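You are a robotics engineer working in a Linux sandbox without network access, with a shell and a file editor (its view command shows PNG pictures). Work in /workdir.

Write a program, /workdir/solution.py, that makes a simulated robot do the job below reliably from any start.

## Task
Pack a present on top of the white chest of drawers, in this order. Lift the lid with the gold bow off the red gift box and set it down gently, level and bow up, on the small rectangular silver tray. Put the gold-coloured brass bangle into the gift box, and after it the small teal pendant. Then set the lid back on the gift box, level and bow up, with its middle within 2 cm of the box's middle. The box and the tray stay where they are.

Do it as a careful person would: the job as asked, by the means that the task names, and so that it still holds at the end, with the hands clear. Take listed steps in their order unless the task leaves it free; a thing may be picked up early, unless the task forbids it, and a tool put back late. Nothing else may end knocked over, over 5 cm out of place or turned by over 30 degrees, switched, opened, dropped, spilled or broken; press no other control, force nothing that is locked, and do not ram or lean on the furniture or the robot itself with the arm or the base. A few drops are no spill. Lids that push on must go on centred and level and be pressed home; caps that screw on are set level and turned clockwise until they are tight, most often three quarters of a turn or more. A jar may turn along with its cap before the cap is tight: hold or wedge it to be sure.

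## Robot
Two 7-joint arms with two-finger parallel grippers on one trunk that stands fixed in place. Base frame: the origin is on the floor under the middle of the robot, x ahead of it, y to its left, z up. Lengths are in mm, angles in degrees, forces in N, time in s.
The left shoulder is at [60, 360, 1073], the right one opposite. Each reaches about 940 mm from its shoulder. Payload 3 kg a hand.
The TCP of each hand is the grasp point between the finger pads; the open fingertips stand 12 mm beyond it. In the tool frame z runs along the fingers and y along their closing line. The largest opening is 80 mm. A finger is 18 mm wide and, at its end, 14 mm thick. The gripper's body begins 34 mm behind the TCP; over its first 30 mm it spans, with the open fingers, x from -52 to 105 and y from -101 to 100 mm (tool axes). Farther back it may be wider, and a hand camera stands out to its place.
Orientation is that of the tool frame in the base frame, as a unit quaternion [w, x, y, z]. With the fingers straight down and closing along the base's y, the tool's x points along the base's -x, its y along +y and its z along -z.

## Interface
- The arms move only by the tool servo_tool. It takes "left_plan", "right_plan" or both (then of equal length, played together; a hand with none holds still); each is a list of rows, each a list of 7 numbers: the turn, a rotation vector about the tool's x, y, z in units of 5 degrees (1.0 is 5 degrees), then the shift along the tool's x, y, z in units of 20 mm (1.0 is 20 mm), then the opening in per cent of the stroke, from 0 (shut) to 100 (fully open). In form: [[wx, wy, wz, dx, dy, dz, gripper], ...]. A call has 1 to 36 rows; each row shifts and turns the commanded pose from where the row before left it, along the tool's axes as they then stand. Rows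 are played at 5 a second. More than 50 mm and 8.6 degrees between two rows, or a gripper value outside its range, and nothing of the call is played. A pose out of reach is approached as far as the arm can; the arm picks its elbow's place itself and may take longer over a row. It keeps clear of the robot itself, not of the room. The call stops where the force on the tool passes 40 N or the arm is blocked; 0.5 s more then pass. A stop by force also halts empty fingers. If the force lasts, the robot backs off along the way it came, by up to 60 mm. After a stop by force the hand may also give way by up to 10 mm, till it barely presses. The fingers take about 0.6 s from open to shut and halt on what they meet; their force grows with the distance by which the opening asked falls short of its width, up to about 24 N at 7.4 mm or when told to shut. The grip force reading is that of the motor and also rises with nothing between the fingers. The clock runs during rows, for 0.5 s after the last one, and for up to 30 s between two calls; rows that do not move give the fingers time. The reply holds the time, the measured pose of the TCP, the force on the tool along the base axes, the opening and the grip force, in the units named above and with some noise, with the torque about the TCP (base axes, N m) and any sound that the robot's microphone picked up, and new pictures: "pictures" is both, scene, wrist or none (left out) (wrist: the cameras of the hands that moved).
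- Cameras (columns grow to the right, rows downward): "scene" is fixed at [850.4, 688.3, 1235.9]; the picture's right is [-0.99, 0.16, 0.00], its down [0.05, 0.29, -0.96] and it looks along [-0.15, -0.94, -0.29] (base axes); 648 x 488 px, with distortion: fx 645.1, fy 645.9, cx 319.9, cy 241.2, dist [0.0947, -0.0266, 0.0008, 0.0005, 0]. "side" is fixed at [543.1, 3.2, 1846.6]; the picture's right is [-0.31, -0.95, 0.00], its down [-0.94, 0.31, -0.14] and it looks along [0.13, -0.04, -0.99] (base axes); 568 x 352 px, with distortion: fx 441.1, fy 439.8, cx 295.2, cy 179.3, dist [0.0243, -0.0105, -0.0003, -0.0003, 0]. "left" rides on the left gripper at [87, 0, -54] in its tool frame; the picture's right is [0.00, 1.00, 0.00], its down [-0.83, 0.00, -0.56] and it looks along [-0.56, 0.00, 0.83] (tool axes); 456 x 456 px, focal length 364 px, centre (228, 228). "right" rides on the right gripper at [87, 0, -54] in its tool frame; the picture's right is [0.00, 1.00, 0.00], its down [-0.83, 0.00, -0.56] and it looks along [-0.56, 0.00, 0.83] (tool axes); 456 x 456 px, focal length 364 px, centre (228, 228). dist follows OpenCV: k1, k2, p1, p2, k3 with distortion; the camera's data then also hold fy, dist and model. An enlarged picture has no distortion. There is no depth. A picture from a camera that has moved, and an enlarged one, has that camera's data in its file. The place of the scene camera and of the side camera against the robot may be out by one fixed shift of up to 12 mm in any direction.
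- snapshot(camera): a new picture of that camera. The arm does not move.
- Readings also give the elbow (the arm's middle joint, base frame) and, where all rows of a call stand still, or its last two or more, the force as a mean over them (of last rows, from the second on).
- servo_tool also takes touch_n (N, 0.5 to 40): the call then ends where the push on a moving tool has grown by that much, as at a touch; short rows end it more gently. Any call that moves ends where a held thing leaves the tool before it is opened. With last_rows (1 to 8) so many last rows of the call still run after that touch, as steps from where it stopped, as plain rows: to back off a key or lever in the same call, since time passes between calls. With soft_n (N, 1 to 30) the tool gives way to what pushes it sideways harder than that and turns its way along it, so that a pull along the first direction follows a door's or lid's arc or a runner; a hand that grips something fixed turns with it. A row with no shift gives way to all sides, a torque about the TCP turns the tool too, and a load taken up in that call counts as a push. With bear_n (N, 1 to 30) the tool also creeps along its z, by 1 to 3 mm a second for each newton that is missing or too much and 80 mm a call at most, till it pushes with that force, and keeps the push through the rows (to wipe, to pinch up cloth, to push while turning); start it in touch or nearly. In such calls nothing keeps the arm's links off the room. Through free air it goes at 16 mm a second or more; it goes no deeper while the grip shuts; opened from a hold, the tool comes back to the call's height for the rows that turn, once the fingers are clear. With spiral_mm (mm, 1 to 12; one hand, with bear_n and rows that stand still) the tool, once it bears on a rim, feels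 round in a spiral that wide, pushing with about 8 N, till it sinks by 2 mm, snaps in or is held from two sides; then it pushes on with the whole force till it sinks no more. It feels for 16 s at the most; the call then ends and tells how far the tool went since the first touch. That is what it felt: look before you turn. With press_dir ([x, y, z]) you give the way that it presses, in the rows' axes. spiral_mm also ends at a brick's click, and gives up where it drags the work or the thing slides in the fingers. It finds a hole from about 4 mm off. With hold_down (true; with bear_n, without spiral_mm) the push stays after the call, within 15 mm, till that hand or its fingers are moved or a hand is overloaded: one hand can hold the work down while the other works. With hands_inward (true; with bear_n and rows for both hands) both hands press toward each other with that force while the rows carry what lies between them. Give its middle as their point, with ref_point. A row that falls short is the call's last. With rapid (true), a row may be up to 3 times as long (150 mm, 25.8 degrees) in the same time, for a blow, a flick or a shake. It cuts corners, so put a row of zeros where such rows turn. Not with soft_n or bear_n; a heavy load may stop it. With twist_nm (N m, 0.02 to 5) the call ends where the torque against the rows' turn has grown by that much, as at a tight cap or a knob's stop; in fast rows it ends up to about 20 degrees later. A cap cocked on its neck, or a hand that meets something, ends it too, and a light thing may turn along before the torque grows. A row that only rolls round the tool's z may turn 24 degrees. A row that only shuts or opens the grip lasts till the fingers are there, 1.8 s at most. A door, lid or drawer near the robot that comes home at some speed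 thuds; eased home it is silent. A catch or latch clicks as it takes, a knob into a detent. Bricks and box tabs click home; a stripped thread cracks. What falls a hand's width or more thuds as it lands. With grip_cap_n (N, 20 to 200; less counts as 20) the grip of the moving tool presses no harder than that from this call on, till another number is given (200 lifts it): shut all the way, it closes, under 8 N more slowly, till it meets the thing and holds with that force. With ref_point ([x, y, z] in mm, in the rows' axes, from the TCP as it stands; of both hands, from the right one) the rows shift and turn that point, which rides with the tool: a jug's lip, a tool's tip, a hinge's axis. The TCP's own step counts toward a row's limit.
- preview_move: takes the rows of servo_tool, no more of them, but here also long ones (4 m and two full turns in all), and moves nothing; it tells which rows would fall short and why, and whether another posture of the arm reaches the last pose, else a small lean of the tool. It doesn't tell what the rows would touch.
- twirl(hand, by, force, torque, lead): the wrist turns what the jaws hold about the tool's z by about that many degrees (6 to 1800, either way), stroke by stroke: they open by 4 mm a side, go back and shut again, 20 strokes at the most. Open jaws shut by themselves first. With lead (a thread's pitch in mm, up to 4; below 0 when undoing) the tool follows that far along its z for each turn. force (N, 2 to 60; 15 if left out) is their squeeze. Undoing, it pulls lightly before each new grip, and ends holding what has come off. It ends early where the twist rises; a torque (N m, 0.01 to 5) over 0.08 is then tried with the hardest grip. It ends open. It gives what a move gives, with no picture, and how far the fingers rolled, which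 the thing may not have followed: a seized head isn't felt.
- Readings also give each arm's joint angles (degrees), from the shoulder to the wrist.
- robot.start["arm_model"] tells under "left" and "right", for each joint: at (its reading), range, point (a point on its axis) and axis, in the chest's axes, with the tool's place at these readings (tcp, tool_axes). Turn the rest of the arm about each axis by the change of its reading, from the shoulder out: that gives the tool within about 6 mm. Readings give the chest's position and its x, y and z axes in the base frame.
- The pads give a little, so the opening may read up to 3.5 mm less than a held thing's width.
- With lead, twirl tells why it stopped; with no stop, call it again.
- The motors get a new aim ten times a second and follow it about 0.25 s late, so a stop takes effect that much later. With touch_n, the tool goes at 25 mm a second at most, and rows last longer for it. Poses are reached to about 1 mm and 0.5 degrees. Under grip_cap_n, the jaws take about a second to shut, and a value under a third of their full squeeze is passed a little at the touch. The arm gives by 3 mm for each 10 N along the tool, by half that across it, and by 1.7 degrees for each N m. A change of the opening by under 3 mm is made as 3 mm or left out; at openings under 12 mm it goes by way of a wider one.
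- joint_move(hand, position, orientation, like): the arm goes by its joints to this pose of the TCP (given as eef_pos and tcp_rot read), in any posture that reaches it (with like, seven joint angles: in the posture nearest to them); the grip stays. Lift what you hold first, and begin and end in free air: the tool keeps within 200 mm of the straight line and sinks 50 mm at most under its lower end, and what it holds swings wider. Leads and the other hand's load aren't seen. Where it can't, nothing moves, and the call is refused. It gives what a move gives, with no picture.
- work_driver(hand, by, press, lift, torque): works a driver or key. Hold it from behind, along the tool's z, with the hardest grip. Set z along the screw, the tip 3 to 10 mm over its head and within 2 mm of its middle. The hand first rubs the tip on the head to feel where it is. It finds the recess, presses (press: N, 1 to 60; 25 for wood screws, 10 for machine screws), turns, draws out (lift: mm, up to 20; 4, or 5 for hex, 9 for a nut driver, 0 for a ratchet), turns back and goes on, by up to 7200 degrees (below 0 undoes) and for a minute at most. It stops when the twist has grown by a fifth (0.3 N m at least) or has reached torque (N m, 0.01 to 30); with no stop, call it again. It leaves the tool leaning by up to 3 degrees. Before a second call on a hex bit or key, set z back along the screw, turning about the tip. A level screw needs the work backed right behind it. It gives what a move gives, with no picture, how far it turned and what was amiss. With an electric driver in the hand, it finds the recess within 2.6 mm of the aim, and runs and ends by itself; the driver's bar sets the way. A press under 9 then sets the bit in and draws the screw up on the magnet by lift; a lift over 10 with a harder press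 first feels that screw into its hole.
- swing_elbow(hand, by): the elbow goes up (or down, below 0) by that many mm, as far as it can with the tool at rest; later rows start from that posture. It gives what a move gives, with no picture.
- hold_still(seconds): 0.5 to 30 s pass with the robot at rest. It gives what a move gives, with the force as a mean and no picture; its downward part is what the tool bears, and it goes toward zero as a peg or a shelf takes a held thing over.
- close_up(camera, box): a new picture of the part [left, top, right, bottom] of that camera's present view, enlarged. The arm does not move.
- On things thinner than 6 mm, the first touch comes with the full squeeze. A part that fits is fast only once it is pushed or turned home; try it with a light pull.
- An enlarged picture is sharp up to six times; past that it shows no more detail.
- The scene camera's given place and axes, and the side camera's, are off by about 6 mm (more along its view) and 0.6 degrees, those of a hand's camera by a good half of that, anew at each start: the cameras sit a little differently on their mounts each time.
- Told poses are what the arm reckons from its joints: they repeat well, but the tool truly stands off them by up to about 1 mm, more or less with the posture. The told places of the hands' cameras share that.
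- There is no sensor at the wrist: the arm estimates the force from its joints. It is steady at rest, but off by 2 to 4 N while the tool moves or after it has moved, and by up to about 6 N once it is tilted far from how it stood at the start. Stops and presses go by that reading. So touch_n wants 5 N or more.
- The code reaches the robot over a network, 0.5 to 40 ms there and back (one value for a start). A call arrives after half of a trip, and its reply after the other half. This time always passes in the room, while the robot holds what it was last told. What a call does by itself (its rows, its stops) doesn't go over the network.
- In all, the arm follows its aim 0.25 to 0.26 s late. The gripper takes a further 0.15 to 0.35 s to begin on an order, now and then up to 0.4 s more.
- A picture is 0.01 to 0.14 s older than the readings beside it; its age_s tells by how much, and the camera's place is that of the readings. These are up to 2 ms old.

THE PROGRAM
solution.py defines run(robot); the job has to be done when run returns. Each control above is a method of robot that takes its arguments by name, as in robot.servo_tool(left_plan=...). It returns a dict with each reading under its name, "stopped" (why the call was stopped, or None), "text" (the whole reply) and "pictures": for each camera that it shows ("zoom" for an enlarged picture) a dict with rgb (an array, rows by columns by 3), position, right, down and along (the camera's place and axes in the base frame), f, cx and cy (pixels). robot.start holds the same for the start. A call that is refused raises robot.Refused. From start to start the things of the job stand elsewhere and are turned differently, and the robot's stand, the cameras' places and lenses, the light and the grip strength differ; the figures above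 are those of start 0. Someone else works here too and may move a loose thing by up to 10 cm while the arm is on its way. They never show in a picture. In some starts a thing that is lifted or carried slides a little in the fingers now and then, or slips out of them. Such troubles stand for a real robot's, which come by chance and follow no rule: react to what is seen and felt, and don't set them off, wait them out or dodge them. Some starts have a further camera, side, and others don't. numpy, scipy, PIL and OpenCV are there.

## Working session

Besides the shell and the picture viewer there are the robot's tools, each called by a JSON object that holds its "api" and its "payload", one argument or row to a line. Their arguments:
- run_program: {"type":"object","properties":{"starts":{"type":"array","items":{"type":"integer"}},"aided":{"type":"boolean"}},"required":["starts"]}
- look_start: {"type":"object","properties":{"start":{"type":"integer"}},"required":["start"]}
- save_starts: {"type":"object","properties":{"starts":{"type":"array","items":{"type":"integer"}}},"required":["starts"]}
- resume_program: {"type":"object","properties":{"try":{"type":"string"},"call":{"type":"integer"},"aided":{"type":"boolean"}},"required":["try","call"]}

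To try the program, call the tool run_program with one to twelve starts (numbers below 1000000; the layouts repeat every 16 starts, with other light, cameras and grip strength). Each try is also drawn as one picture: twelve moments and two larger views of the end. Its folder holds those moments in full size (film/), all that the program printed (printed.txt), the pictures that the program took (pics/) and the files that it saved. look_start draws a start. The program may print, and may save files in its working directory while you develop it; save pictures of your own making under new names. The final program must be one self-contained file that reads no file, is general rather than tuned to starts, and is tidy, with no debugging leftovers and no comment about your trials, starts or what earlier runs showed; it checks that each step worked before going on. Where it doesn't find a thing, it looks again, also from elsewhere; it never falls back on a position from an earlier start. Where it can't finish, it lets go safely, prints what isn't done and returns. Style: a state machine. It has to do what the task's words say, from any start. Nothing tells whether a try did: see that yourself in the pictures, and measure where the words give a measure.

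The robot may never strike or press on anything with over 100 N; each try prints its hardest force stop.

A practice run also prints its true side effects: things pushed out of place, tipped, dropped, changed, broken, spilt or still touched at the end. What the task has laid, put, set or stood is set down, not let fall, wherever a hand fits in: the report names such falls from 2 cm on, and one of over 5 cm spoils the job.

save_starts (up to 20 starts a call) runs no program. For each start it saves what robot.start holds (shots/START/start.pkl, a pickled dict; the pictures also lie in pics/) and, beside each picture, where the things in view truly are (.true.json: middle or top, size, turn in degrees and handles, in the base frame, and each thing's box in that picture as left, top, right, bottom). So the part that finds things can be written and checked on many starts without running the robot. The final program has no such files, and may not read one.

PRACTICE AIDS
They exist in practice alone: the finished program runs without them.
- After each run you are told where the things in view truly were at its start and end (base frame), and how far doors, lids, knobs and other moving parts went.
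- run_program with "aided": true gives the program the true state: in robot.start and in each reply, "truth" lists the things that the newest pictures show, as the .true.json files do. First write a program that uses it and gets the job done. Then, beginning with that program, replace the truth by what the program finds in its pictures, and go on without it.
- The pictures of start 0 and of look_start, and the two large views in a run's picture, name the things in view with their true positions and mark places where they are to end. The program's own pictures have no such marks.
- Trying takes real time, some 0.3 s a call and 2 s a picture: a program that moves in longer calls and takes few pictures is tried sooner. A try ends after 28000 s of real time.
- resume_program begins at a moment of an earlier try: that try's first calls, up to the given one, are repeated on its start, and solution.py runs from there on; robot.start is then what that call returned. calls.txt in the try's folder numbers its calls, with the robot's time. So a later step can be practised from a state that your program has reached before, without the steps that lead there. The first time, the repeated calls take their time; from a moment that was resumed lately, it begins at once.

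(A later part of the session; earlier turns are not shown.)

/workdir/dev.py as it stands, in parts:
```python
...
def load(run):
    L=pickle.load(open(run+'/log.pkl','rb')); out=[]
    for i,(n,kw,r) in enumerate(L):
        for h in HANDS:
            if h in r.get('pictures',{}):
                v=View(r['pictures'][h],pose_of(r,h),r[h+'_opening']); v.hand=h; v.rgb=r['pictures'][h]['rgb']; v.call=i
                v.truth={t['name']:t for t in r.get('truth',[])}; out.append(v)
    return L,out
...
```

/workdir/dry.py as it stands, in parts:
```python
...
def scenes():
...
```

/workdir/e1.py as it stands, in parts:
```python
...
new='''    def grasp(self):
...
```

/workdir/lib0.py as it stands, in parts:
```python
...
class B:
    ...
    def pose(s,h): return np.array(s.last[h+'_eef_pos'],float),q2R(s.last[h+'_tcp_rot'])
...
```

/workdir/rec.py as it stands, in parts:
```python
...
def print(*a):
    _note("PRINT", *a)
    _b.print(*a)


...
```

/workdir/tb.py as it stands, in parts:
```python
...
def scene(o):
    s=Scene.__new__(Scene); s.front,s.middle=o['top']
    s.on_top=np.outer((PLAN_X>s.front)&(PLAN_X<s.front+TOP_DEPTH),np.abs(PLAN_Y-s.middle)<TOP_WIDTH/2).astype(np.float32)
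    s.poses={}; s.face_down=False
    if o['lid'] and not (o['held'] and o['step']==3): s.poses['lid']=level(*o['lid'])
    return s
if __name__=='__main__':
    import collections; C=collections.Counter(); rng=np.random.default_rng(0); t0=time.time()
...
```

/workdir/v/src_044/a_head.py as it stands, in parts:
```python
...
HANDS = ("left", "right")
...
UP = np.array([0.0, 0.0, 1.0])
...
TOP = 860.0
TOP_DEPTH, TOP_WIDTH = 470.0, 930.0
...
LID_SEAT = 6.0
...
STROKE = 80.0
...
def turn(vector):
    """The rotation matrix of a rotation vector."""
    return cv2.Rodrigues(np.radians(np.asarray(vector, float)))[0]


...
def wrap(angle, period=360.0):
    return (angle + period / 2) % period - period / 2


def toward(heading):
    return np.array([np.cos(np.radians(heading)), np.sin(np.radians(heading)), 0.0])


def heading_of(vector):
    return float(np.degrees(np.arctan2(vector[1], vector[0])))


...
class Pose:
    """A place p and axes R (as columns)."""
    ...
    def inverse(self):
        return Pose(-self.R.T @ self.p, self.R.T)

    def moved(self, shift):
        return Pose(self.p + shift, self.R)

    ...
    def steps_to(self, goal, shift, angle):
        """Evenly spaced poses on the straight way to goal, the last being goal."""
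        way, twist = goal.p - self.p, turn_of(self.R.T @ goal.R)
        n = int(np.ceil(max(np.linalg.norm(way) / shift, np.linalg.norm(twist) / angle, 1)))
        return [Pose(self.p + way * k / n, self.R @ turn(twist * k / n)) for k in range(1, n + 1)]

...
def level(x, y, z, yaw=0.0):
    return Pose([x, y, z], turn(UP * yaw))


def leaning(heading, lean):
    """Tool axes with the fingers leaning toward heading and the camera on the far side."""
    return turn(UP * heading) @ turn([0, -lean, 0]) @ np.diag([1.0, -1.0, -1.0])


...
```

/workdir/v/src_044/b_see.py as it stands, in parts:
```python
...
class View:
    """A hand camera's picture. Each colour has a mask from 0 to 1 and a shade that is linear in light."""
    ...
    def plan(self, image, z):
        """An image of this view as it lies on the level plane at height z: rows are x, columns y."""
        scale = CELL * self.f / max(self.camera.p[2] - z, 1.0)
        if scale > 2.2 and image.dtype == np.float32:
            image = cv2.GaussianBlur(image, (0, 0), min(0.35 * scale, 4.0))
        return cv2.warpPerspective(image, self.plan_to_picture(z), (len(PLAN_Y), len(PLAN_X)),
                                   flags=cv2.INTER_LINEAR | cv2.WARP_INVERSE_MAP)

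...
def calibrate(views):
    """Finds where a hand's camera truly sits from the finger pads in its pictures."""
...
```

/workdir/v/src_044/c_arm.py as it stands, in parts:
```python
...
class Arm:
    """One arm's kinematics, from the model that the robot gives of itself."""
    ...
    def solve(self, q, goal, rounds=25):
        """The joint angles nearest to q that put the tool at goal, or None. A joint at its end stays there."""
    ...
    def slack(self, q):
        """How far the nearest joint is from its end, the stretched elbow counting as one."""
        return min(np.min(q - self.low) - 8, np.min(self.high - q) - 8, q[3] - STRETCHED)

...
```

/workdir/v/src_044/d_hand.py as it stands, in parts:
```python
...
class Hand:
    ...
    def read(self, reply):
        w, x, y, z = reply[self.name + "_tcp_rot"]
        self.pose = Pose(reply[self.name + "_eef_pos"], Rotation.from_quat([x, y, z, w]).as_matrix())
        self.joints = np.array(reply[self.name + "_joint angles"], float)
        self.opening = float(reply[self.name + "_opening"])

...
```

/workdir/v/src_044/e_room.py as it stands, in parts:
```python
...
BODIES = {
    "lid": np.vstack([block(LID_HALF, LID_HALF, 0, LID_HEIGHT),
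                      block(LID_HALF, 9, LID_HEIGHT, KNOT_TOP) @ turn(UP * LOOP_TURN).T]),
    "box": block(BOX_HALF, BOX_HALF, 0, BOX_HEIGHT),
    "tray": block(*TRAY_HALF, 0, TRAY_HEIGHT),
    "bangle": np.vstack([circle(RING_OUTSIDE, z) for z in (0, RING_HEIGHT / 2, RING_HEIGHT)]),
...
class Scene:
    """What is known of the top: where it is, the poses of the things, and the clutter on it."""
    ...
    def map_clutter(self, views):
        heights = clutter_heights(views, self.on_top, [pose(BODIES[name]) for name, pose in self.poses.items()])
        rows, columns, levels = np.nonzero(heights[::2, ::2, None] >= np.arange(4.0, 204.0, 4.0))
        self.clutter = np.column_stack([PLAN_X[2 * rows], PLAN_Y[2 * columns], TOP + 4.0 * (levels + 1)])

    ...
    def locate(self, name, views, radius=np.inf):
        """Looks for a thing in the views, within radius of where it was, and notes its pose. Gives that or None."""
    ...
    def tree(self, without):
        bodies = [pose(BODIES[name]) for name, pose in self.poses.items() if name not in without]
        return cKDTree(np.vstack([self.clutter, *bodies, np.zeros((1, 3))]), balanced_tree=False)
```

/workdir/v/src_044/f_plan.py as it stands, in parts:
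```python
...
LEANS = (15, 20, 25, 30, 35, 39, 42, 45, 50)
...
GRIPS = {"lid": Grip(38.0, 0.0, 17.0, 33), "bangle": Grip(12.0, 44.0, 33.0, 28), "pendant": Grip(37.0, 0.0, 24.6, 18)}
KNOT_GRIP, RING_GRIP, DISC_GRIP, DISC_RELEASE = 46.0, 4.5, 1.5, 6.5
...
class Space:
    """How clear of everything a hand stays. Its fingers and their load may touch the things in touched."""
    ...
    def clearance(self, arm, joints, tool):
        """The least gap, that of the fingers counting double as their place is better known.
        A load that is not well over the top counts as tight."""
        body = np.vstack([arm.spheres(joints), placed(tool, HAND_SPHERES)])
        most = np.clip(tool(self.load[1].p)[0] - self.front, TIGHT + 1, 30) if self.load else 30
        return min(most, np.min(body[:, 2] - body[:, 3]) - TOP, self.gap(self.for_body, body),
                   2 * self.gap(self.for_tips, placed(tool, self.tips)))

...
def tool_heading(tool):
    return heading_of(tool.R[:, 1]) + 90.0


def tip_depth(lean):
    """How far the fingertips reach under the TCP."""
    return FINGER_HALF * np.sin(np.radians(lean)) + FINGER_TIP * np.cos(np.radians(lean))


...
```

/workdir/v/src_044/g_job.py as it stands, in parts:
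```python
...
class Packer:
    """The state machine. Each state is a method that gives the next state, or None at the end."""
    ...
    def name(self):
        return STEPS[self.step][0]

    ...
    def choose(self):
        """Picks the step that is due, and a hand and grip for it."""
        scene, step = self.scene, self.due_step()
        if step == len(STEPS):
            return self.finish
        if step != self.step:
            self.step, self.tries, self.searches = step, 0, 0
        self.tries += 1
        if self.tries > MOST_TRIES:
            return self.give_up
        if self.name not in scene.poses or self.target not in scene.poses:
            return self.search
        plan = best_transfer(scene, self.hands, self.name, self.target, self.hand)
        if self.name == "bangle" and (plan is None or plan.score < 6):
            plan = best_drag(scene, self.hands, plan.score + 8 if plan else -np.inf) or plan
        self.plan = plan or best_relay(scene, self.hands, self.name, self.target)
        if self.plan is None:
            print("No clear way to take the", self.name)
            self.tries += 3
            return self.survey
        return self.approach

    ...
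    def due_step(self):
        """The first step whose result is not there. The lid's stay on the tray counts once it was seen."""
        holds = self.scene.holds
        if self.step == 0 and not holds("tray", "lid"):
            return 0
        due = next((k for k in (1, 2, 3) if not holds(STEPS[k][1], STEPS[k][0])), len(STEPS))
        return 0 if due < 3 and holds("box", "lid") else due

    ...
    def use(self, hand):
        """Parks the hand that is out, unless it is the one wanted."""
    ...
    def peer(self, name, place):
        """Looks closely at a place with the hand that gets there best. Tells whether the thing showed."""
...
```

View /workdir/v/a.png

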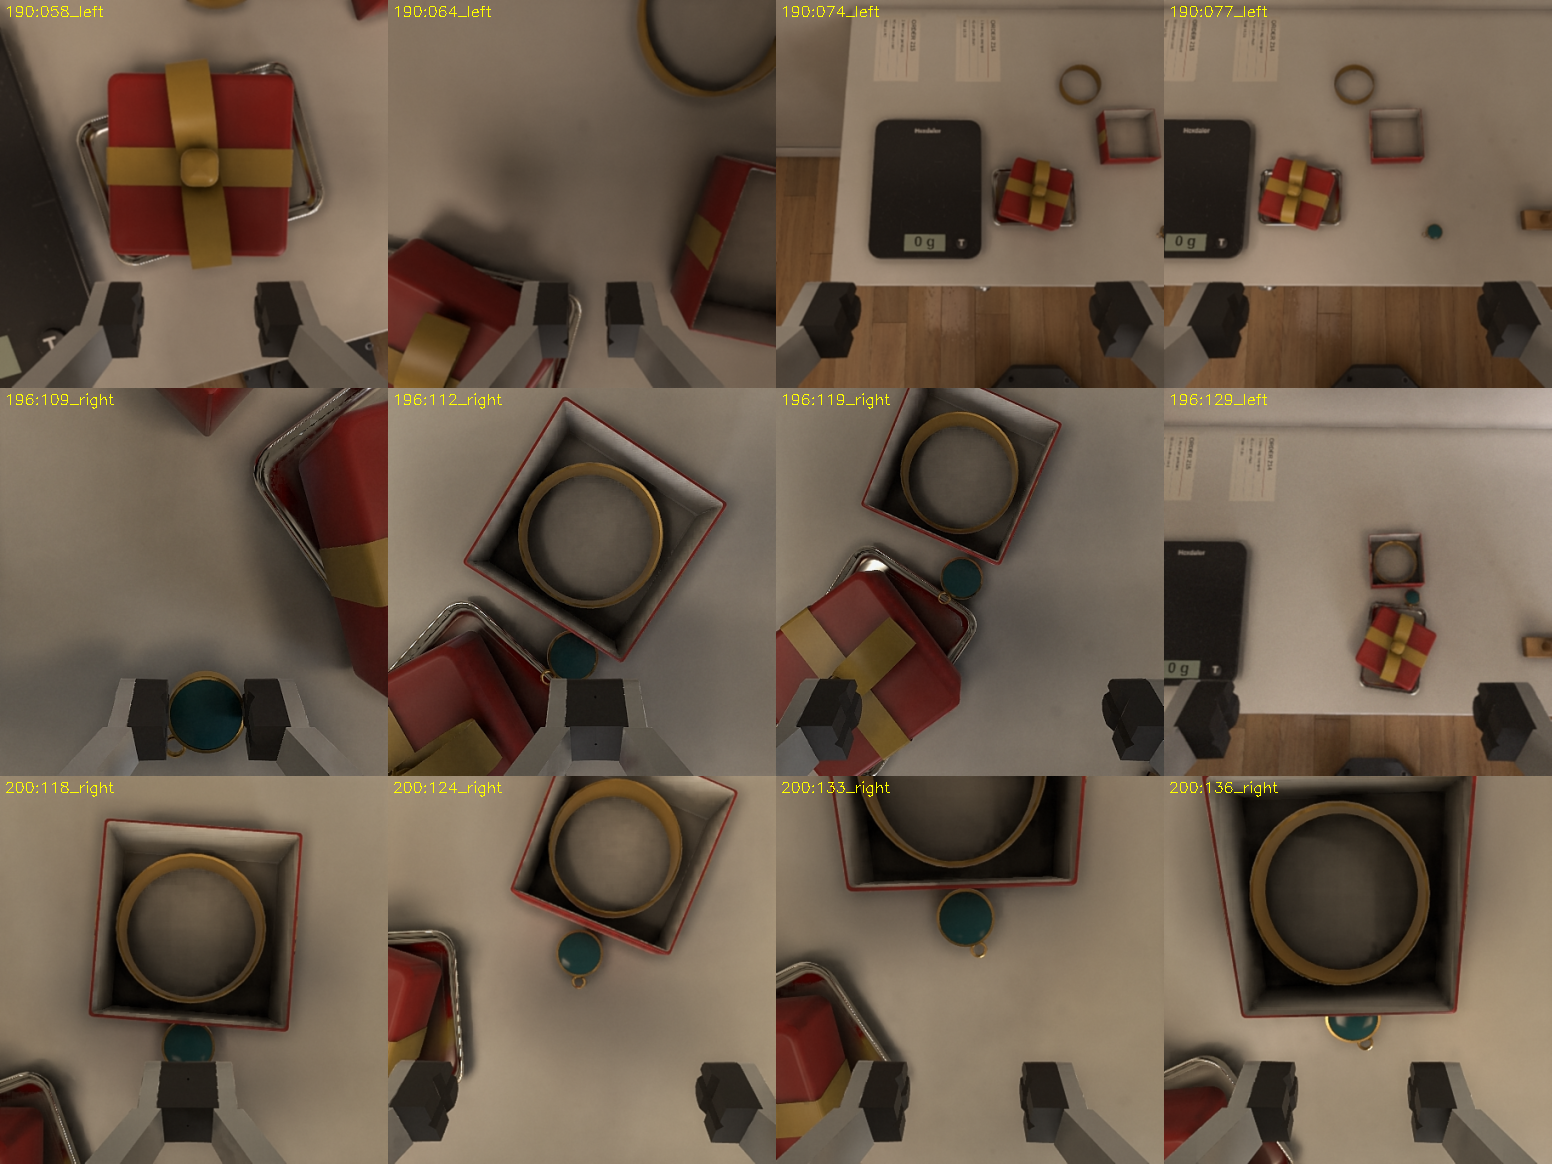

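```bash
cd /workdir && cat > mkscenes.py <<'EOF'
import pickle,re,glob,numpy as np
src=''.join(open(f).read() for f in sorted(glob.glob('src/*.py'))); ns={}; exec(src,ns); globals().update(ns)
def tool(r,h):
    w,x,y,z=r[h+'_tcp_rot']; return Pose(r[h+'_eef_pos'],Rotation.from_quat([x,y,z,w]).as_matrix())
out={}
for run in sorted(glob.glob('runs/037_*'))+sorted(glob.glob('runs/043_*')):
    k=int(run.split('start')[1])%16
    L=pickle.load(open(run+'/log.pkl','rb')); T=open(run+'/trace.txt').read().split('\n')
    pics=[(int(m[1]),'left' if m[2]=='l' else 'right') for m in (re.match(r'\s+#(\d+) (\w) .*PIC',l) for l in T) if m][:6]
    mounts={h:calibrate([View(L[c][2]['pictures'][h],tool(L[c][2],h),L[c][2][h+'_opening']) for c in [0]+[c for c,hh in pics if hh==h]]) for h in HANDS}
    views=[View(L[c][2]['pictures'][h],tool(L[c][2],h),L[c][2][h+'_opening'],mounts[h]) for c,h in pics]
    s=Scene(views)
    for n in ('lid','tray','bangle','pendant'): s.locate(n,views)
    s.poses['box']=level(*s.poses['lid'].p[:2],TOP,s.poses['lid'].yaw); s.poses['lid']=s.poses['box'].moved(UP*LID_SEAT)
    s.map_clutter(views)
    start={a:b for a,b in L[0][2].items() if a!='pictures'}; park={a:b for a,b in L[20][2].items() if a!='pictures'}
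    out[k]=dict(front=s.front,middle=s.middle,on_top=s.on_top,clutter=s.clutter,poses={n:(p.p,p.R) for n,p in s.poses.items()},start=start,park=park)
    print(k,run,s.front,s.middle,{n:p.p[:2].round().tolist() for n,p in s.poses.items()},len(s.clutter))
pickle.dump(out,open('v/scenes.pkl','wb'))
EOF
python3 mkscenes.py | sort -n | awk '!seen[$1]++' | cut -c1-190; grep -h -B6 -A3 "Lost the" runs/03[347]_*/trace.txt runs/02[3-7]_*/trace.txt | grep -E "^STATE|Lost|STOP" | cut -c1-150 | head -50
```

```text
0 runs/037_start176 572.0 -61.0 {'lid': [834.0, -76.0], 'tray': [908.0, 56.0], 'bangle': [632.0, -104.0], 'pendant': [910.0, -278.0], 'box': [834.0, -76.0]} 36738
1 runs/043_start177 572.0 -61.0 {'lid': [915.0, -75.0], 'tray': [642.0, 76.0], 'bangle': [990.0, -265.0], 'pendant': [625.0, -220.0], 'box': [915.0, -75.0]} 37879
2 runs/043_start178 520.0 -11.0 {'lid': [838.0, -27.0], 'tray': [686.0, 116.0], 'bangle': [812.0, -252.0], 'pendant': [652.0, -180.0], 'box': [838.0, -27.0]} 41235
3 runs/043_start179 572.0 -109.0 {'lid': [802.0, -72.0], 'tray': [752.0, 64.0], 'bangle': [839.0, -179.0], 'pendant': [669.0, -109.0], 'box': [802.0, -72.0]} 39792
4 runs/043_start180 572.0 -15.0 {'lid': [804.0, 14.0], 'tray': [672.0, 16.0], 'bangle': [775.0, -168.0], 'pendant': [691.0, 121.0], 'box': [804.0, 14.0]} 34196
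5 runs/037_start165 620.0 -11.0 {'lid': [852.0, 10.0], 'tray': [706.0, 122.0], 'bangle': [654.0, -27.0], 'pendant': [733.0, -115.0], 'box': [852.0, 10.0]} 34375
6 runs/037_start166 520.0 -11.0 {'lid': [808.0, -24.0], 'tray': [890.0, 122.0], 'bangle': [936.0, -270.0], 'pendant': [634.0, 19.0], 'box': [808.0, -24.0]} 35020
7 runs/037_start167 570.0 -109.0 {'lid': [852.0, -123.0], 'tray': [676.0, -78.0], 'bangle': [856.0, -275.0], 'pendant': [630.0, -174.0], 'box': [852.0, -123.0]} 40416
8 runs/037_start168 570.0 -59.0 {'lid': [904.0, -76.0], 'tray': [774.0, 32.0], 'bangle': [702.0, -155.0], 'pendant': [600.0, -44.0], 'box': [904.0, -76.0]} 40263
9 runs/037_start169 522.0 -9.0 {'lid': [749.0, 31.0], 'tray': [664.0, 160.0], 'bangle': [935.0, -102.0], 'pendant': [622.0, 41.0], 'box': [749.0, 31.0]} 36146
10 runs/037_start170 572.0 -61.0 {'lid': [875.0, -74.0], 'tray': [800.0, 132.0], 'bangle': [638.0, -286.0], 'pendant': [698.0, 43.0], 'box': [875.0, -74.0]} 41116
11 runs/037_start171 572.0 -63.0 {'lid': [803.0, -25.0], 'tray': [874.0, 96.0], 'bangle': [893.0, -225.0], 'pendant': [668.0, 37.0], 'box': [803.0, -25.0]} 36719
12 runs/037_start172 520.0 -9.0 {'lid': [819.0, -25.0], 'tray': [732.0, 164.0], 'bangle': [588.0, -105.0], 'pendant': [942.0, -172.0], 'box': [819.0, -25.0]} 36838
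13 runs/037_start173 522.0 -9.0 {'lid': [792.0, -26.0], 'tray': [678.0, 52.0], 'bangle': [754.0, -138.0], 'pendant': [619.0, -90.0], 'box': [792.0, -26.0]} 40002
14 runs/037_start174 618.0 -11.0 {'lid': [850.0, 12.0], 'tray': [756.0, 160.0], 'bangle': [870.0, 118.0], 'pendant': [701.0, -47.0], 'box': [850.0, 12.0]} 35450
15 runs/037_start175 572.0 -63.0 {'lid': [851.0, -76.0], 'tray': [648.0, 56.0], 'bangle': [955.0, -331.0], 'pendant': [633.0, -106.0], 'box': [851.0, -76.0]} 37984
STATE carry 2
      #83 l t=144 n=2 [733.3, -115.4, 922.0] op 0.0 F[1, -2, 0] q[21, 51, 19, 74, -24, 33, -168] STOP stopped in row 2 (left hand): the held thing lef
STATE recover 2
PRINT Lost the pendant
STATE search 2
STATE pick_up 0
      #32 r t=61 n=7 [819.1, -25.5, 957.9] op 0.0 F[-1, -1, 0] q[22, 48, 4, 71, -18, 39, -148] STOP stopped in row 7 (right hand): the held thing left
STATE recover 0
PRINT Lost the lid
STATE search 0
STATE carry 2
      #88 r t=154 n=2 [654.0, -180.5, 923.0] op 0.0 F[0, 0, 0] q[34, 23, -13, 114, -36, 45, -73] STOP stopped in row 2 (right hand): the held thing le
STATE recover 2
PRINT Lost the pendant
STATE search 2
STATE pick_up 3
      #120 l t=193 n=3 [871.7, 96.7, 938.0] op 0.0 F[-2, 0, 0] q[14, 56, 8, 60, -15, 40, -162] STOP stopped in row 3 (left hand): the held thing left 
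STATE recover 3
PRINT Lost the lid
STATE search 3
STATE carry 2
      #88 r t=150 n=2 [910.9, -278.4, 920.9] op 0.0 F[0, 2, 0] q[15, 56, -13, 65, -2, 32, -154] STOP stopped in row 2 (right hand): the held thing lef
STATE recover 2
PRINT Lost the pendant
STATE search 2
STATE pick_up 3
      #137 l t=216 n=3 [906.1, 56.0, 939.4] op 0.0 F[0, -1, -1] q[15, 66, 11, 46, -16, 34, -170] STOP stopped in row 3 (left hand): the held thing lef
STATE recover 3
PRINT Lost the lid
STATE search 3
      #157 l t=240 n=12 [794.1, -37.5, 953.5] op 0.0 F[0, 0, 1] q[33, 48, -5, 75, -27, 30, -130] STOP stopped in row 9 (left hand): the held thing lef
STATE recover 3
PRINT Lost the lid
STATE search 3
      #95 r t=187 n=15 [746.3, -144.5, 923.2] op 0.0 F[-1, 1, -1] q[40, 34, -23, 105, -33, 23, -104] STOP stopped in row 9 (right hand): the held thin
STATE recover 2
PRINT Lost the pendant
STATE search 2
STATE carry 2
      #116 r t=218 n=2 [725.2, -154.3, 923.9] op 0.0 F[0, 1, -1] q[43, 33, -24, 103, -34, 37, -87] STOP stopped in row 2 (right hand): the held thing 
STATE recover 2
PRINT Lost the pendant
STATE search 2
      #85 r t=143 n=13 [715.1, -106.1, 923.0] op 0.0 F[-1, 0, 1] q[31, 31, -8, 104, -37, 34, -98] STOP stopped in row 7 (right hand): the held thing l
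STATE recover 2
PRINT Lost the pendant
STATE search 2
      #129 r t=205 n=3 [683.5, 114.6, 938.4] op 0.0 F[0, 0, -2] q[16, 42, 24, 91, -31, 22, -164] STOP stopped in row 3 (right hand): the held thing le
STATE recover 3
PRINT Lost the lid
```

```bash
cd /workdir && cat > sim.py <<'EOF'
# kinematic-only run of the state machine with perfect sight: sim.py kinds seeds [layouts] [-v]
import os; os.environ['OMP_NUM_THREADS']=os.environ['OPENBLAS_NUM_THREADS']='1'
import pickle,glob,sys,time,collections,numpy as np,builtins
SRC=os.environ.get('SRC','src')
exec(''.join(open(f).read() for f in sorted(glob.glob(SRC+'/*.py'))))
cv2.setNumThreads(1)
S=pickle.load(open('v/scenes.pkl','rb')); V='-v' in sys.argv; LOG=[]
def print(*a):
    LOG.append('['+' '.join(map(str,a))+']')
Pose.__repr__=lambda s:'[%.0f, %.0f, %.0f] %.0f'%(*s.p,wrap(s.yaw))
class FV:
    def without(self,*a): return self
class FR:
    class Refused(Exception): pass
class FH(Hand):
    def __init__(s,name,d):
        s.name=name; s.arm=Arm(name,d['start']); s.asked=STROKE; s.read(d['park']); s.easy_posture=s.joints; s.home=(s.pose,s.joints); s.short=0
    def play(s,poses,**o):
        for p in poses:
            q=s.arm.solve(s.joints,p)
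            if q is None: s.short+=1
            else: s.joints=q
            s.pose=p
            if s.job.hook and s.job.hook(s): return {'stopped':'slip'}
        return {'stopped':None}
    def lower(s,goal,beyond=0,via=()):
        s.play(s.pose.steps_to(goal,10,3)); return beyond>0 and s.job.held is not None
    def unwind(s): s.pose,s.joints=s.home
    def set_fingers(s,o):
        s.asked=s.opening=o
        g=GRIPS[s.job.name]
        if s.job.gripping and o==g.squeeze: s.opening=g.width
    def look(s): return FV()
Scene.locate=lambda s,name,views,radius=0: s.poses.get(name)
box_is_gone=tray_is_gone=lambda *a:False
class FP(Packer):
    hook=None; gripping=False; stop_at=4
    def __init__(s,d):
        FRr=FR(); FRr.start=None
        global Hand
        H,Hand=Hand,(lambda r,n:FH(n,d)); Packer.__init__(s,FRr); Hand=H
        for h in s.hands: h.job=s
        sc=s.scene=Scene.__new__(Scene); sc.front,sc.middle,sc.on_top,sc.clutter=d['front'],d['middle'],d['on_top'],d['clutter']; sc.face_down=False
        sc.poses={n:Pose(*p) for n,p in d['poses'].items()}
    def unfold(s): return s.choose
    def survey(s):
        LOG.append('survey'); s.use(None); return s.choose
    def choose(s):
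        if s.due_step()>=s.stop_at: return None
        r=Packer.choose(s)
        if r==s.approach:
            t=s.scene.poses[s.name]@s.plan.grip
            LOG.append('%s:%s%s/%s%.0f,%.0f,h%.0f'%(s.step,s.name[0],'' if s.plan.shift is None else '-drag',s.plan.hand.name[0],s.plan.score,180-t.tilt,wrap(tool_heading(t))))
        return r
    def grasp(s):
        s.gripping=True
        try: return Packer.grasp(s)
        finally: s.gripping=False
    def still_held(s,v): return s.hand.opening!=s.hand.asked
    def clings(s,*a): return False
    def give_up(s): s.failed=True
    def search(s):
        LOG.append('search'); s.searches+=1
        return s.choose if s.peer(s.name,s.scene.poses[s.name].p) else s.survey
RAD={'bangle':34,'pendant':14}
def free(sc,name,pose,gap,without=()):
    pts=pose(BODIES[name]); pts=pts[pts[:,2]<pose.p[2]+10]
    if name=='bangle': pts=np.vstack([pts,pose.p+UP*4])
    return sc.tree([name,*without]).query(pts)[0].min()>gap and pts[:,0].min()>sc.front+3 and pts[:,0].max()<sc.front+TOP_DEPTH-3
BASE={}
def before(k,step):
    """The poses at the beginning of a step."""
    if (k,step) not in BASE:
        p=FP(S[k])
        if step:
            p.scene.poses=dict(before(k,step-1)); p.step=step-1; p.stop_at=step; p.run()
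        BASE[k,step]=p.scene.poses
    return BASE[k,step]
def case(a):
    kind,k,seed=a; rng=np.random.default_rng(seed*100+k); what,name=kind.split('-')
    step={'bangle':1,'pendant':2,'tray':0,'lid':3,'box':int(rng.integers(4))}[name]
    poses=dict(before(k,step)); p=FP(S[k]); sc=p.scene; sc.poses=poses; p.step=step; p.failed=False; LOG.clear(); t0=time.time()
    p.stop_at=4 if name in('box','tray') else step+1
    if what=='move':
        along={'box':['lid'] if step==0 else ['bangle','pendant'][:step-1]}.get(name,[])
        for _ in range(200):
            d=rng.uniform(40,100)*toward(rng.uniform(0,360)); new=level(*(poses[name].p+d),poses[name].yaw+rng.uniform(-15,15))
            if free(sc,name,new,12,along): break
        for n in along: poses[n]=new@poses[name].inverse()@poses[n]
        poses[name]=new; where=new
    elif what=='drop':
        q=FP(S[k]); q.scene.poses=dict(poses); q.step=step; q.stop_at=step+1; track=[]
        q.hook=lambda h: track.append((h.pose@q.held).p) if q.held is not None and q.name==name else None
        q.run(); LOG.clear(); track=np.array(track); run_=np.concatenate([[0],np.cumsum(np.linalg.norm(np.diff(track[:,:2],axis=0),axis=1))])
        u=max(run_[-1]-rng.uniform(35,min(run_[-1],220)),0); xy=[np.interp(u,run_,track[:,i]) for i in (0,1)]
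        for r in np.arange(3,90,1.0):
            c=[level(*(np.array([*xy,TOP])+r*toward(a)),rng.uniform(0,360) if name!='lid' else poses['lid'].yaw) for a in rng.uniform(0,360,12)]
            c=[x for x in c if free(sc,name,x,2.5)]
            if c: break
        poses[name]=where=c[0]
    else: where=poses[name]
    p.run()
    return kind,k,seed,not p.failed,'step %d %s t%.0f short%d '%(step,where,time.time()-t0,sum(h.short for h in p.hands))+' '.join(LOG)
if __name__=='__main__':
    import multiprocessing as mp
    kinds=sys.argv[1].split(','); seeds=eval(sys.argv[2]); lay=eval(sys.argv[3]) if len(sys.argv)>3 and sys.argv[3][0]!='-' else range(16)
    cases=[(kind,k,s) for k in lay for kind in kinds for s in seeds] if kinds[0]!='list' else seeds
    C=collections.Counter()
    with mp.Pool(2) as pool:
        for kind,k,seed,ok,txt in pool.imap(case,cases,chunksize=max(1,len(cases)//len(lay)) if kinds[0]!='list' else 1):
            C[kind,ok]+=1
            if V or not ok: builtins.print('OK  ' if ok else 'FAIL',(kind,k,seed),txt.replace('No clear way to take the','NW')[:int(os.environ.get('W',210))],flush=True)
    builtins.print(dict(C))
EOF
time python3 sim.py plain-box "[0]" -v
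```

```text
OK   ('plain-box', 0, 0) step 3 [834, -76, 860] -0 t1 short0 3:l/l21,35,h-16
OK   ('plain-box', 1, 0) step 1 [915, -75, 860] 0 t25 short0 1:b-drag/r12,45,h-35 1:b-drag/r15,35,h30 1:b/r11,35,h15 2:p/r14,35,h44 3:l/r24,39,h22
OK   ('plain-box', 2, 0) step 3 [838, -27, 860] -0 t1 short0 3:l/r27,35,h34
OK   ('plain-box', 3, 0) step 3 [802, -72, 860] 0 t1 short0 3:l/r30,15,h32
OK   ('plain-box', 4, 0) step 2 [804, 14, 860] 0 t4 short0 2:p/r3,35,h-40 3:l/l31,15,h-30
OK   ('plain-box', 5, 0) step 2 [849, 9, 860] 0 t5 short0 2:p/l24,25,h-38 3:l/l28,25,h-25
OK   ('plain-box', 6, 0) step 1 [809, -25, 860] 0 t21 short0 1:b-drag/r16,42,h-10 [Setback: no clear way] search 1:b-drag/r9,45,h-50 1:b/r20,35,h-15 2:p/r35,20,h-8 3:l/l19,42,h-6
OK   ('plain-box', 7, 0) step 3 [856, -125, 860] 0 t1 short0 3:l/r31,20,h20
OK   ('plain-box', 8, 0) step 2 [907, -76, 860] -0 t6 short0 2:p/r11,35,h-1 3:l/r25,39,h6
OK   ('plain-box', 9, 0) step 1 [750, 28, 860] 0 t24 short0 1:b-drag/r14,42,h10 1:b-drag/r24,42,h-20 1:b/r18,35,h7 2:p/r36,15,h25 3:l/r36,20,h41
OK   ('plain-box', 10, 0) step 3 [866, -75, 860] -0 t1 short0 3:l/r25,35,h28
OK   ('plain-box', 11, 0) step 0 [801, -24, 860] -0 t10 short0 0:l/l28,25,h3 1:b/r25,25,h0 2:p/r37,15,h25 3:l/l31,25,h-10
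OK   ('plain-box', 12, 0) step 2 [824, -24, 860] -0 t3 short0 2:p/r-0,45,h-11 3:l/r34,30,h38
OK   ('plain-box', 13, 0) step 3 [792, -26, 860] -0 t1 short0 3:l/r30,15,h34
OK   ('plain-box', 14, 0) step 0 [850, 12, 860] 1 t10 short0 0:l/l26,30,h4 1:b/l10,20,h15 2:p/l28,25,h-38 3:l/l35,25,h-20
OK   ('plain-box', 15, 0) step 3 [851, -76, 860] -0 t1 short0 3:l/r32,20,h28
{('plain-box', True): 16}
real	1m57.957s
user	3m35.745s
sys	0m1.673s
```

```bash
cd /workdir && python3 - <<'EOF'
s=open('sim.py').read()
s=s.replace("""        LOG.append('survey'); s.use(None); return s.choose""","""        if LOG and 'No clear way to take' in LOG[-1]: return s.give_up
        LOG.append('survey'); s.use(None); return s.choose""")
s=s.replace("BASE={}\n","BASE={k:{n:Pose(*p) for n,p in v.items()} for k,v in pickle.load(open('v/base.pkl','rb')).items()} if os.path.exists('v/base.pkl') else {}\n")
s=s.replace("if __name__=='__main__':\n","""if sys.argv[1:]==['base']:
    BASE.clear(); pickle.dump({(k,st):{n:(p.p,p.R) for n,p in before(k,st).items()} for k in range(16) for st in range(4)},open('v/base.pkl','wb'))
elif __name__=='__main__':
""")
open('sim.py','w').write(s)
EOF
python3 sim.py base; (time SRC=v/src_044 python3 sim.py drop-pendant,move-pendant,drop-bangle,move-bangle "range(4)" -v > v/sim0.txt) 2>&1 | grep real; grep -v ^OK v/sim0.txt | cut -c1-150
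```

```text
Still running in the background as job /tmp/bash_jobs.1000/dff8296bb69b (pid 12869).
```

```bash
cd /workdir && cat /tmp/bash_jobs.1000/dff8296bb69b/stdout | sed 's/short0 //; s/\[NW pendant\]/NW/; s/\[NW bangle\]/NW/' | cut -c1-130
```

```text
real	17m15.121s
FAIL ('drop-pendant', 0, 1) step 2 [821, -144, 860] -144 t18 2:p/r-48,15,h-84 [Setback: no clear place to look from] search 2:p/r-
FAIL ('move-pendant', 0, 2) step 2 [988, -263, 860] -169 t5 NW
FAIL ('move-bangle', 1, 1) step 1 [1004, -325, 860] 3 t10 NW
FAIL ('drop-pendant', 3, 0) step 2 [744, -57, 860] -94 t10 NW
FAIL ('drop-pendant', 3, 1) step 2 [745, -51, 860] 111 t10 NW
FAIL ('drop-pendant', 4, 0) step 2 [733, 70, 860] 117 t11 NW
FAIL ('drop-pendant', 4, 1) step 2 [714, 73, 860] 79 t8 NW
FAIL ('drop-pendant', 4, 2) step 2 [702, 88, 860] 73 t8 NW
FAIL ('move-pendant', 5, 1) step 2 [815, -59, 860] -76 t7 NW
FAIL ('drop-pendant', 7, 0) step 2 [660, -173, 860] -178 t62 short28 2:p/r-9,35,h24 survey 2:p/r-9,35,h24 survey 2:p/r-9,35,h24 su
FAIL ('drop-pendant', 9, 0) step 2 [693, 54, 860] -78 t9 NW
FAIL ('drop-pendant', 9, 3) step 2 [694, 45, 860] 146 t9 NW
FAIL ('drop-pendant', 12, 3) step 2 [797, -80, 860] -69 t10 NW
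FAIL ('move-pendant', 12, 0) step 2 [950, -114, 860] 130 t5 NW
FAIL ('move-pendant', 12, 1) step 2 [970, -261, 860] 110 t4 NW
FAIL ('drop-pendant', 13, 1) step 2 [734, -3, 860] -99 t10 NW
FAIL ('move-pendant', 15, 3) step 2 [593, -23, 860] 111 t53 2:p/r-10,30,h43 survey 2:p/r-10,30,h43 survey 2:p/r-10,30,h43 survey 2
FAIL ('move-bangle', 15, 2) step 1 [998, -333, 860] 11 t7 NW
{('drop-pendant', True): 53, ('drop-pendant', False): 11, ('move-pendant', True): 59, ('move-pendant', False): 5, ('drop-bangle', 
```

```bash
cd /workdir && cat > an.py <<'EOF'
import sys; sys.argv=sys.argv[:1]; __name__='x'
exec(open('sim.py').read())
P=builtins.print
cases=[(0,821,-144,-144),(0,988,-263,-169),(3,744,-57,-94),(3,745,-51,111),(4,733,70,117),(4,714,73,79),(4,702,88,73),(4,746,-13,165),(5,815,-59,-76),(9,693,54,-78),(9,694,45,146),(12,797,-80,-69),(12,950,-114,130),(12,970,-261,110),(13,734,-3,-99)]
def best(p,leans,entry,offs,rolls=(0,),lid=True):
    sc=p.scene; sp=Space(sc,entry,['pendant'])
    if not lid: sp.for_body,sp.for_tips=sc.tree(['lid']),sc.tree(['lid','pendant'])
    c=sc.poses['pendant'].p; out=(-99,'')
    for h in p.hands:
        b=heading_of(c-h.arm.shoulder)
        for lean in leans:
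            for a in range(-90,91,10):
                q=None
                for off,roll in product(offs,rolls):
                    t=Pose(c+UP*(DISC_GRIP+tip_depth(lean)+abs(roll)*.2)+off*toward(b+a),turn(toward(b+a)*roll)@leaning(b+a,lean))
                    q=h.arm.solve(h.joints if q is None else q,t)
                    if q is None or h.arm.slack(q)<0: break
                    g=sp.clearance(h.arm,q,t)
                    if g>out[0]: out=(g,'%s%d,%d'%(h.name[0],lean,a))
    return '%3.0f %-9s'%out
def one(c):
    k,x,y,yaw=c; p=FP(S[k]); p.scene.poses=dict(before(k,2)); p.scene.poses['pendant']=level(x,y,TOP,yaw)
    L=(0,5,10,*LEANS)
    return c,best(p,LEANS,37,(0,)),best(p,L,37,(0,)),best(p,L,32,(-3,0,3)),best(p,L,32,(-3,0,3),(-6,0,6)),'nolid',best(p,LEANS,37,(0,),lid=False),best(p,L,32,(-3,0,3),lid=False)
for c in cases: r=one(c); P('%-22s'%(r[0],),*r[1:],flush=True)
EOF
time python3 an.py
```

```text
(0, 821, -144, -144)     7 r15,-90    13 r5,-90     15 r10,-90     6 r20,-80   nolid   7 r15,-90    15 r10,-90  
(0, 988, -263, -169)   -99           -99           -99           -99           nolid -99           -99          
(3, 744, -57, -94)       1 l50,40      5 l0,20       8 r0,-40      8 r0,-40    nolid  11 l15,30     20 l5,30    
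(3, 745, -51, 111)       0 l50,50      4 r0,-40      6 l0,10       8 r0,-40    nolid  10 l15,30     19 l5,30    
(4, 733, 70, 117)        0 l15,70      0 l0,80       2 l15,80      9 l5,80     nolid   3 r45,0       6 l30,70   
(4, 714, 73, 79)        -1 l15,60      2 l5,90       7 l0,90       7 l0,90     nolid   5 l35,90     10 l25,90   
(4, 702, 88, 73)         3 l15,90     16 l0,90      16 l0,90      18 l0,80     nolid  14 l15,90     16 r5,10    
(4, 746, -13, 165)      -2 r15,-40    -1 r5,-10     -1 r5,-10     -0 r0,-10    nolid   5 r25,-30     7 l5,20    
(5, 815, -59, -76)      -1 r30,0       0 r10,10      5 r5,10      15 r0,20     nolid  -1 r30,0       5 r5,10    
(9, 693, 54, -78)        2 l15,10     10 r0,-40     10 r0,-50     12 r0,-40    nolid   9 l15,20     17 l0,20    
(9, 694, 45, 146)        3 l15,20      8 r0,-30     10 r0,-40     13 l0,20     nolid   5 r15,-30    15 r0,-30   
(12, 797, -80, -69)     -0 r25,-60    -0 r25,-60    -0 r10,10     -0 r10,10    nolid  -0 r25,-60    -0 r10,10   
(12, 950, -114, 130)   -99           -99           -99           -99           nolid -99           -99          
(12, 970, -261, 110)    -5 r50,-10    -5 r50,-10    -3 r50,-20    -3 r50,-10   nolid  -5 r50,-10    -3 r50,-20  
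(13, 734, -3, -99)      -1 r15,-40     2 r0,-50      1 r0,-50      3 r0,-50    nolid  12 r15,-30    14 l10,20   
real	2m52.944s
user	2m52.079s
sys	0m0.245s
```

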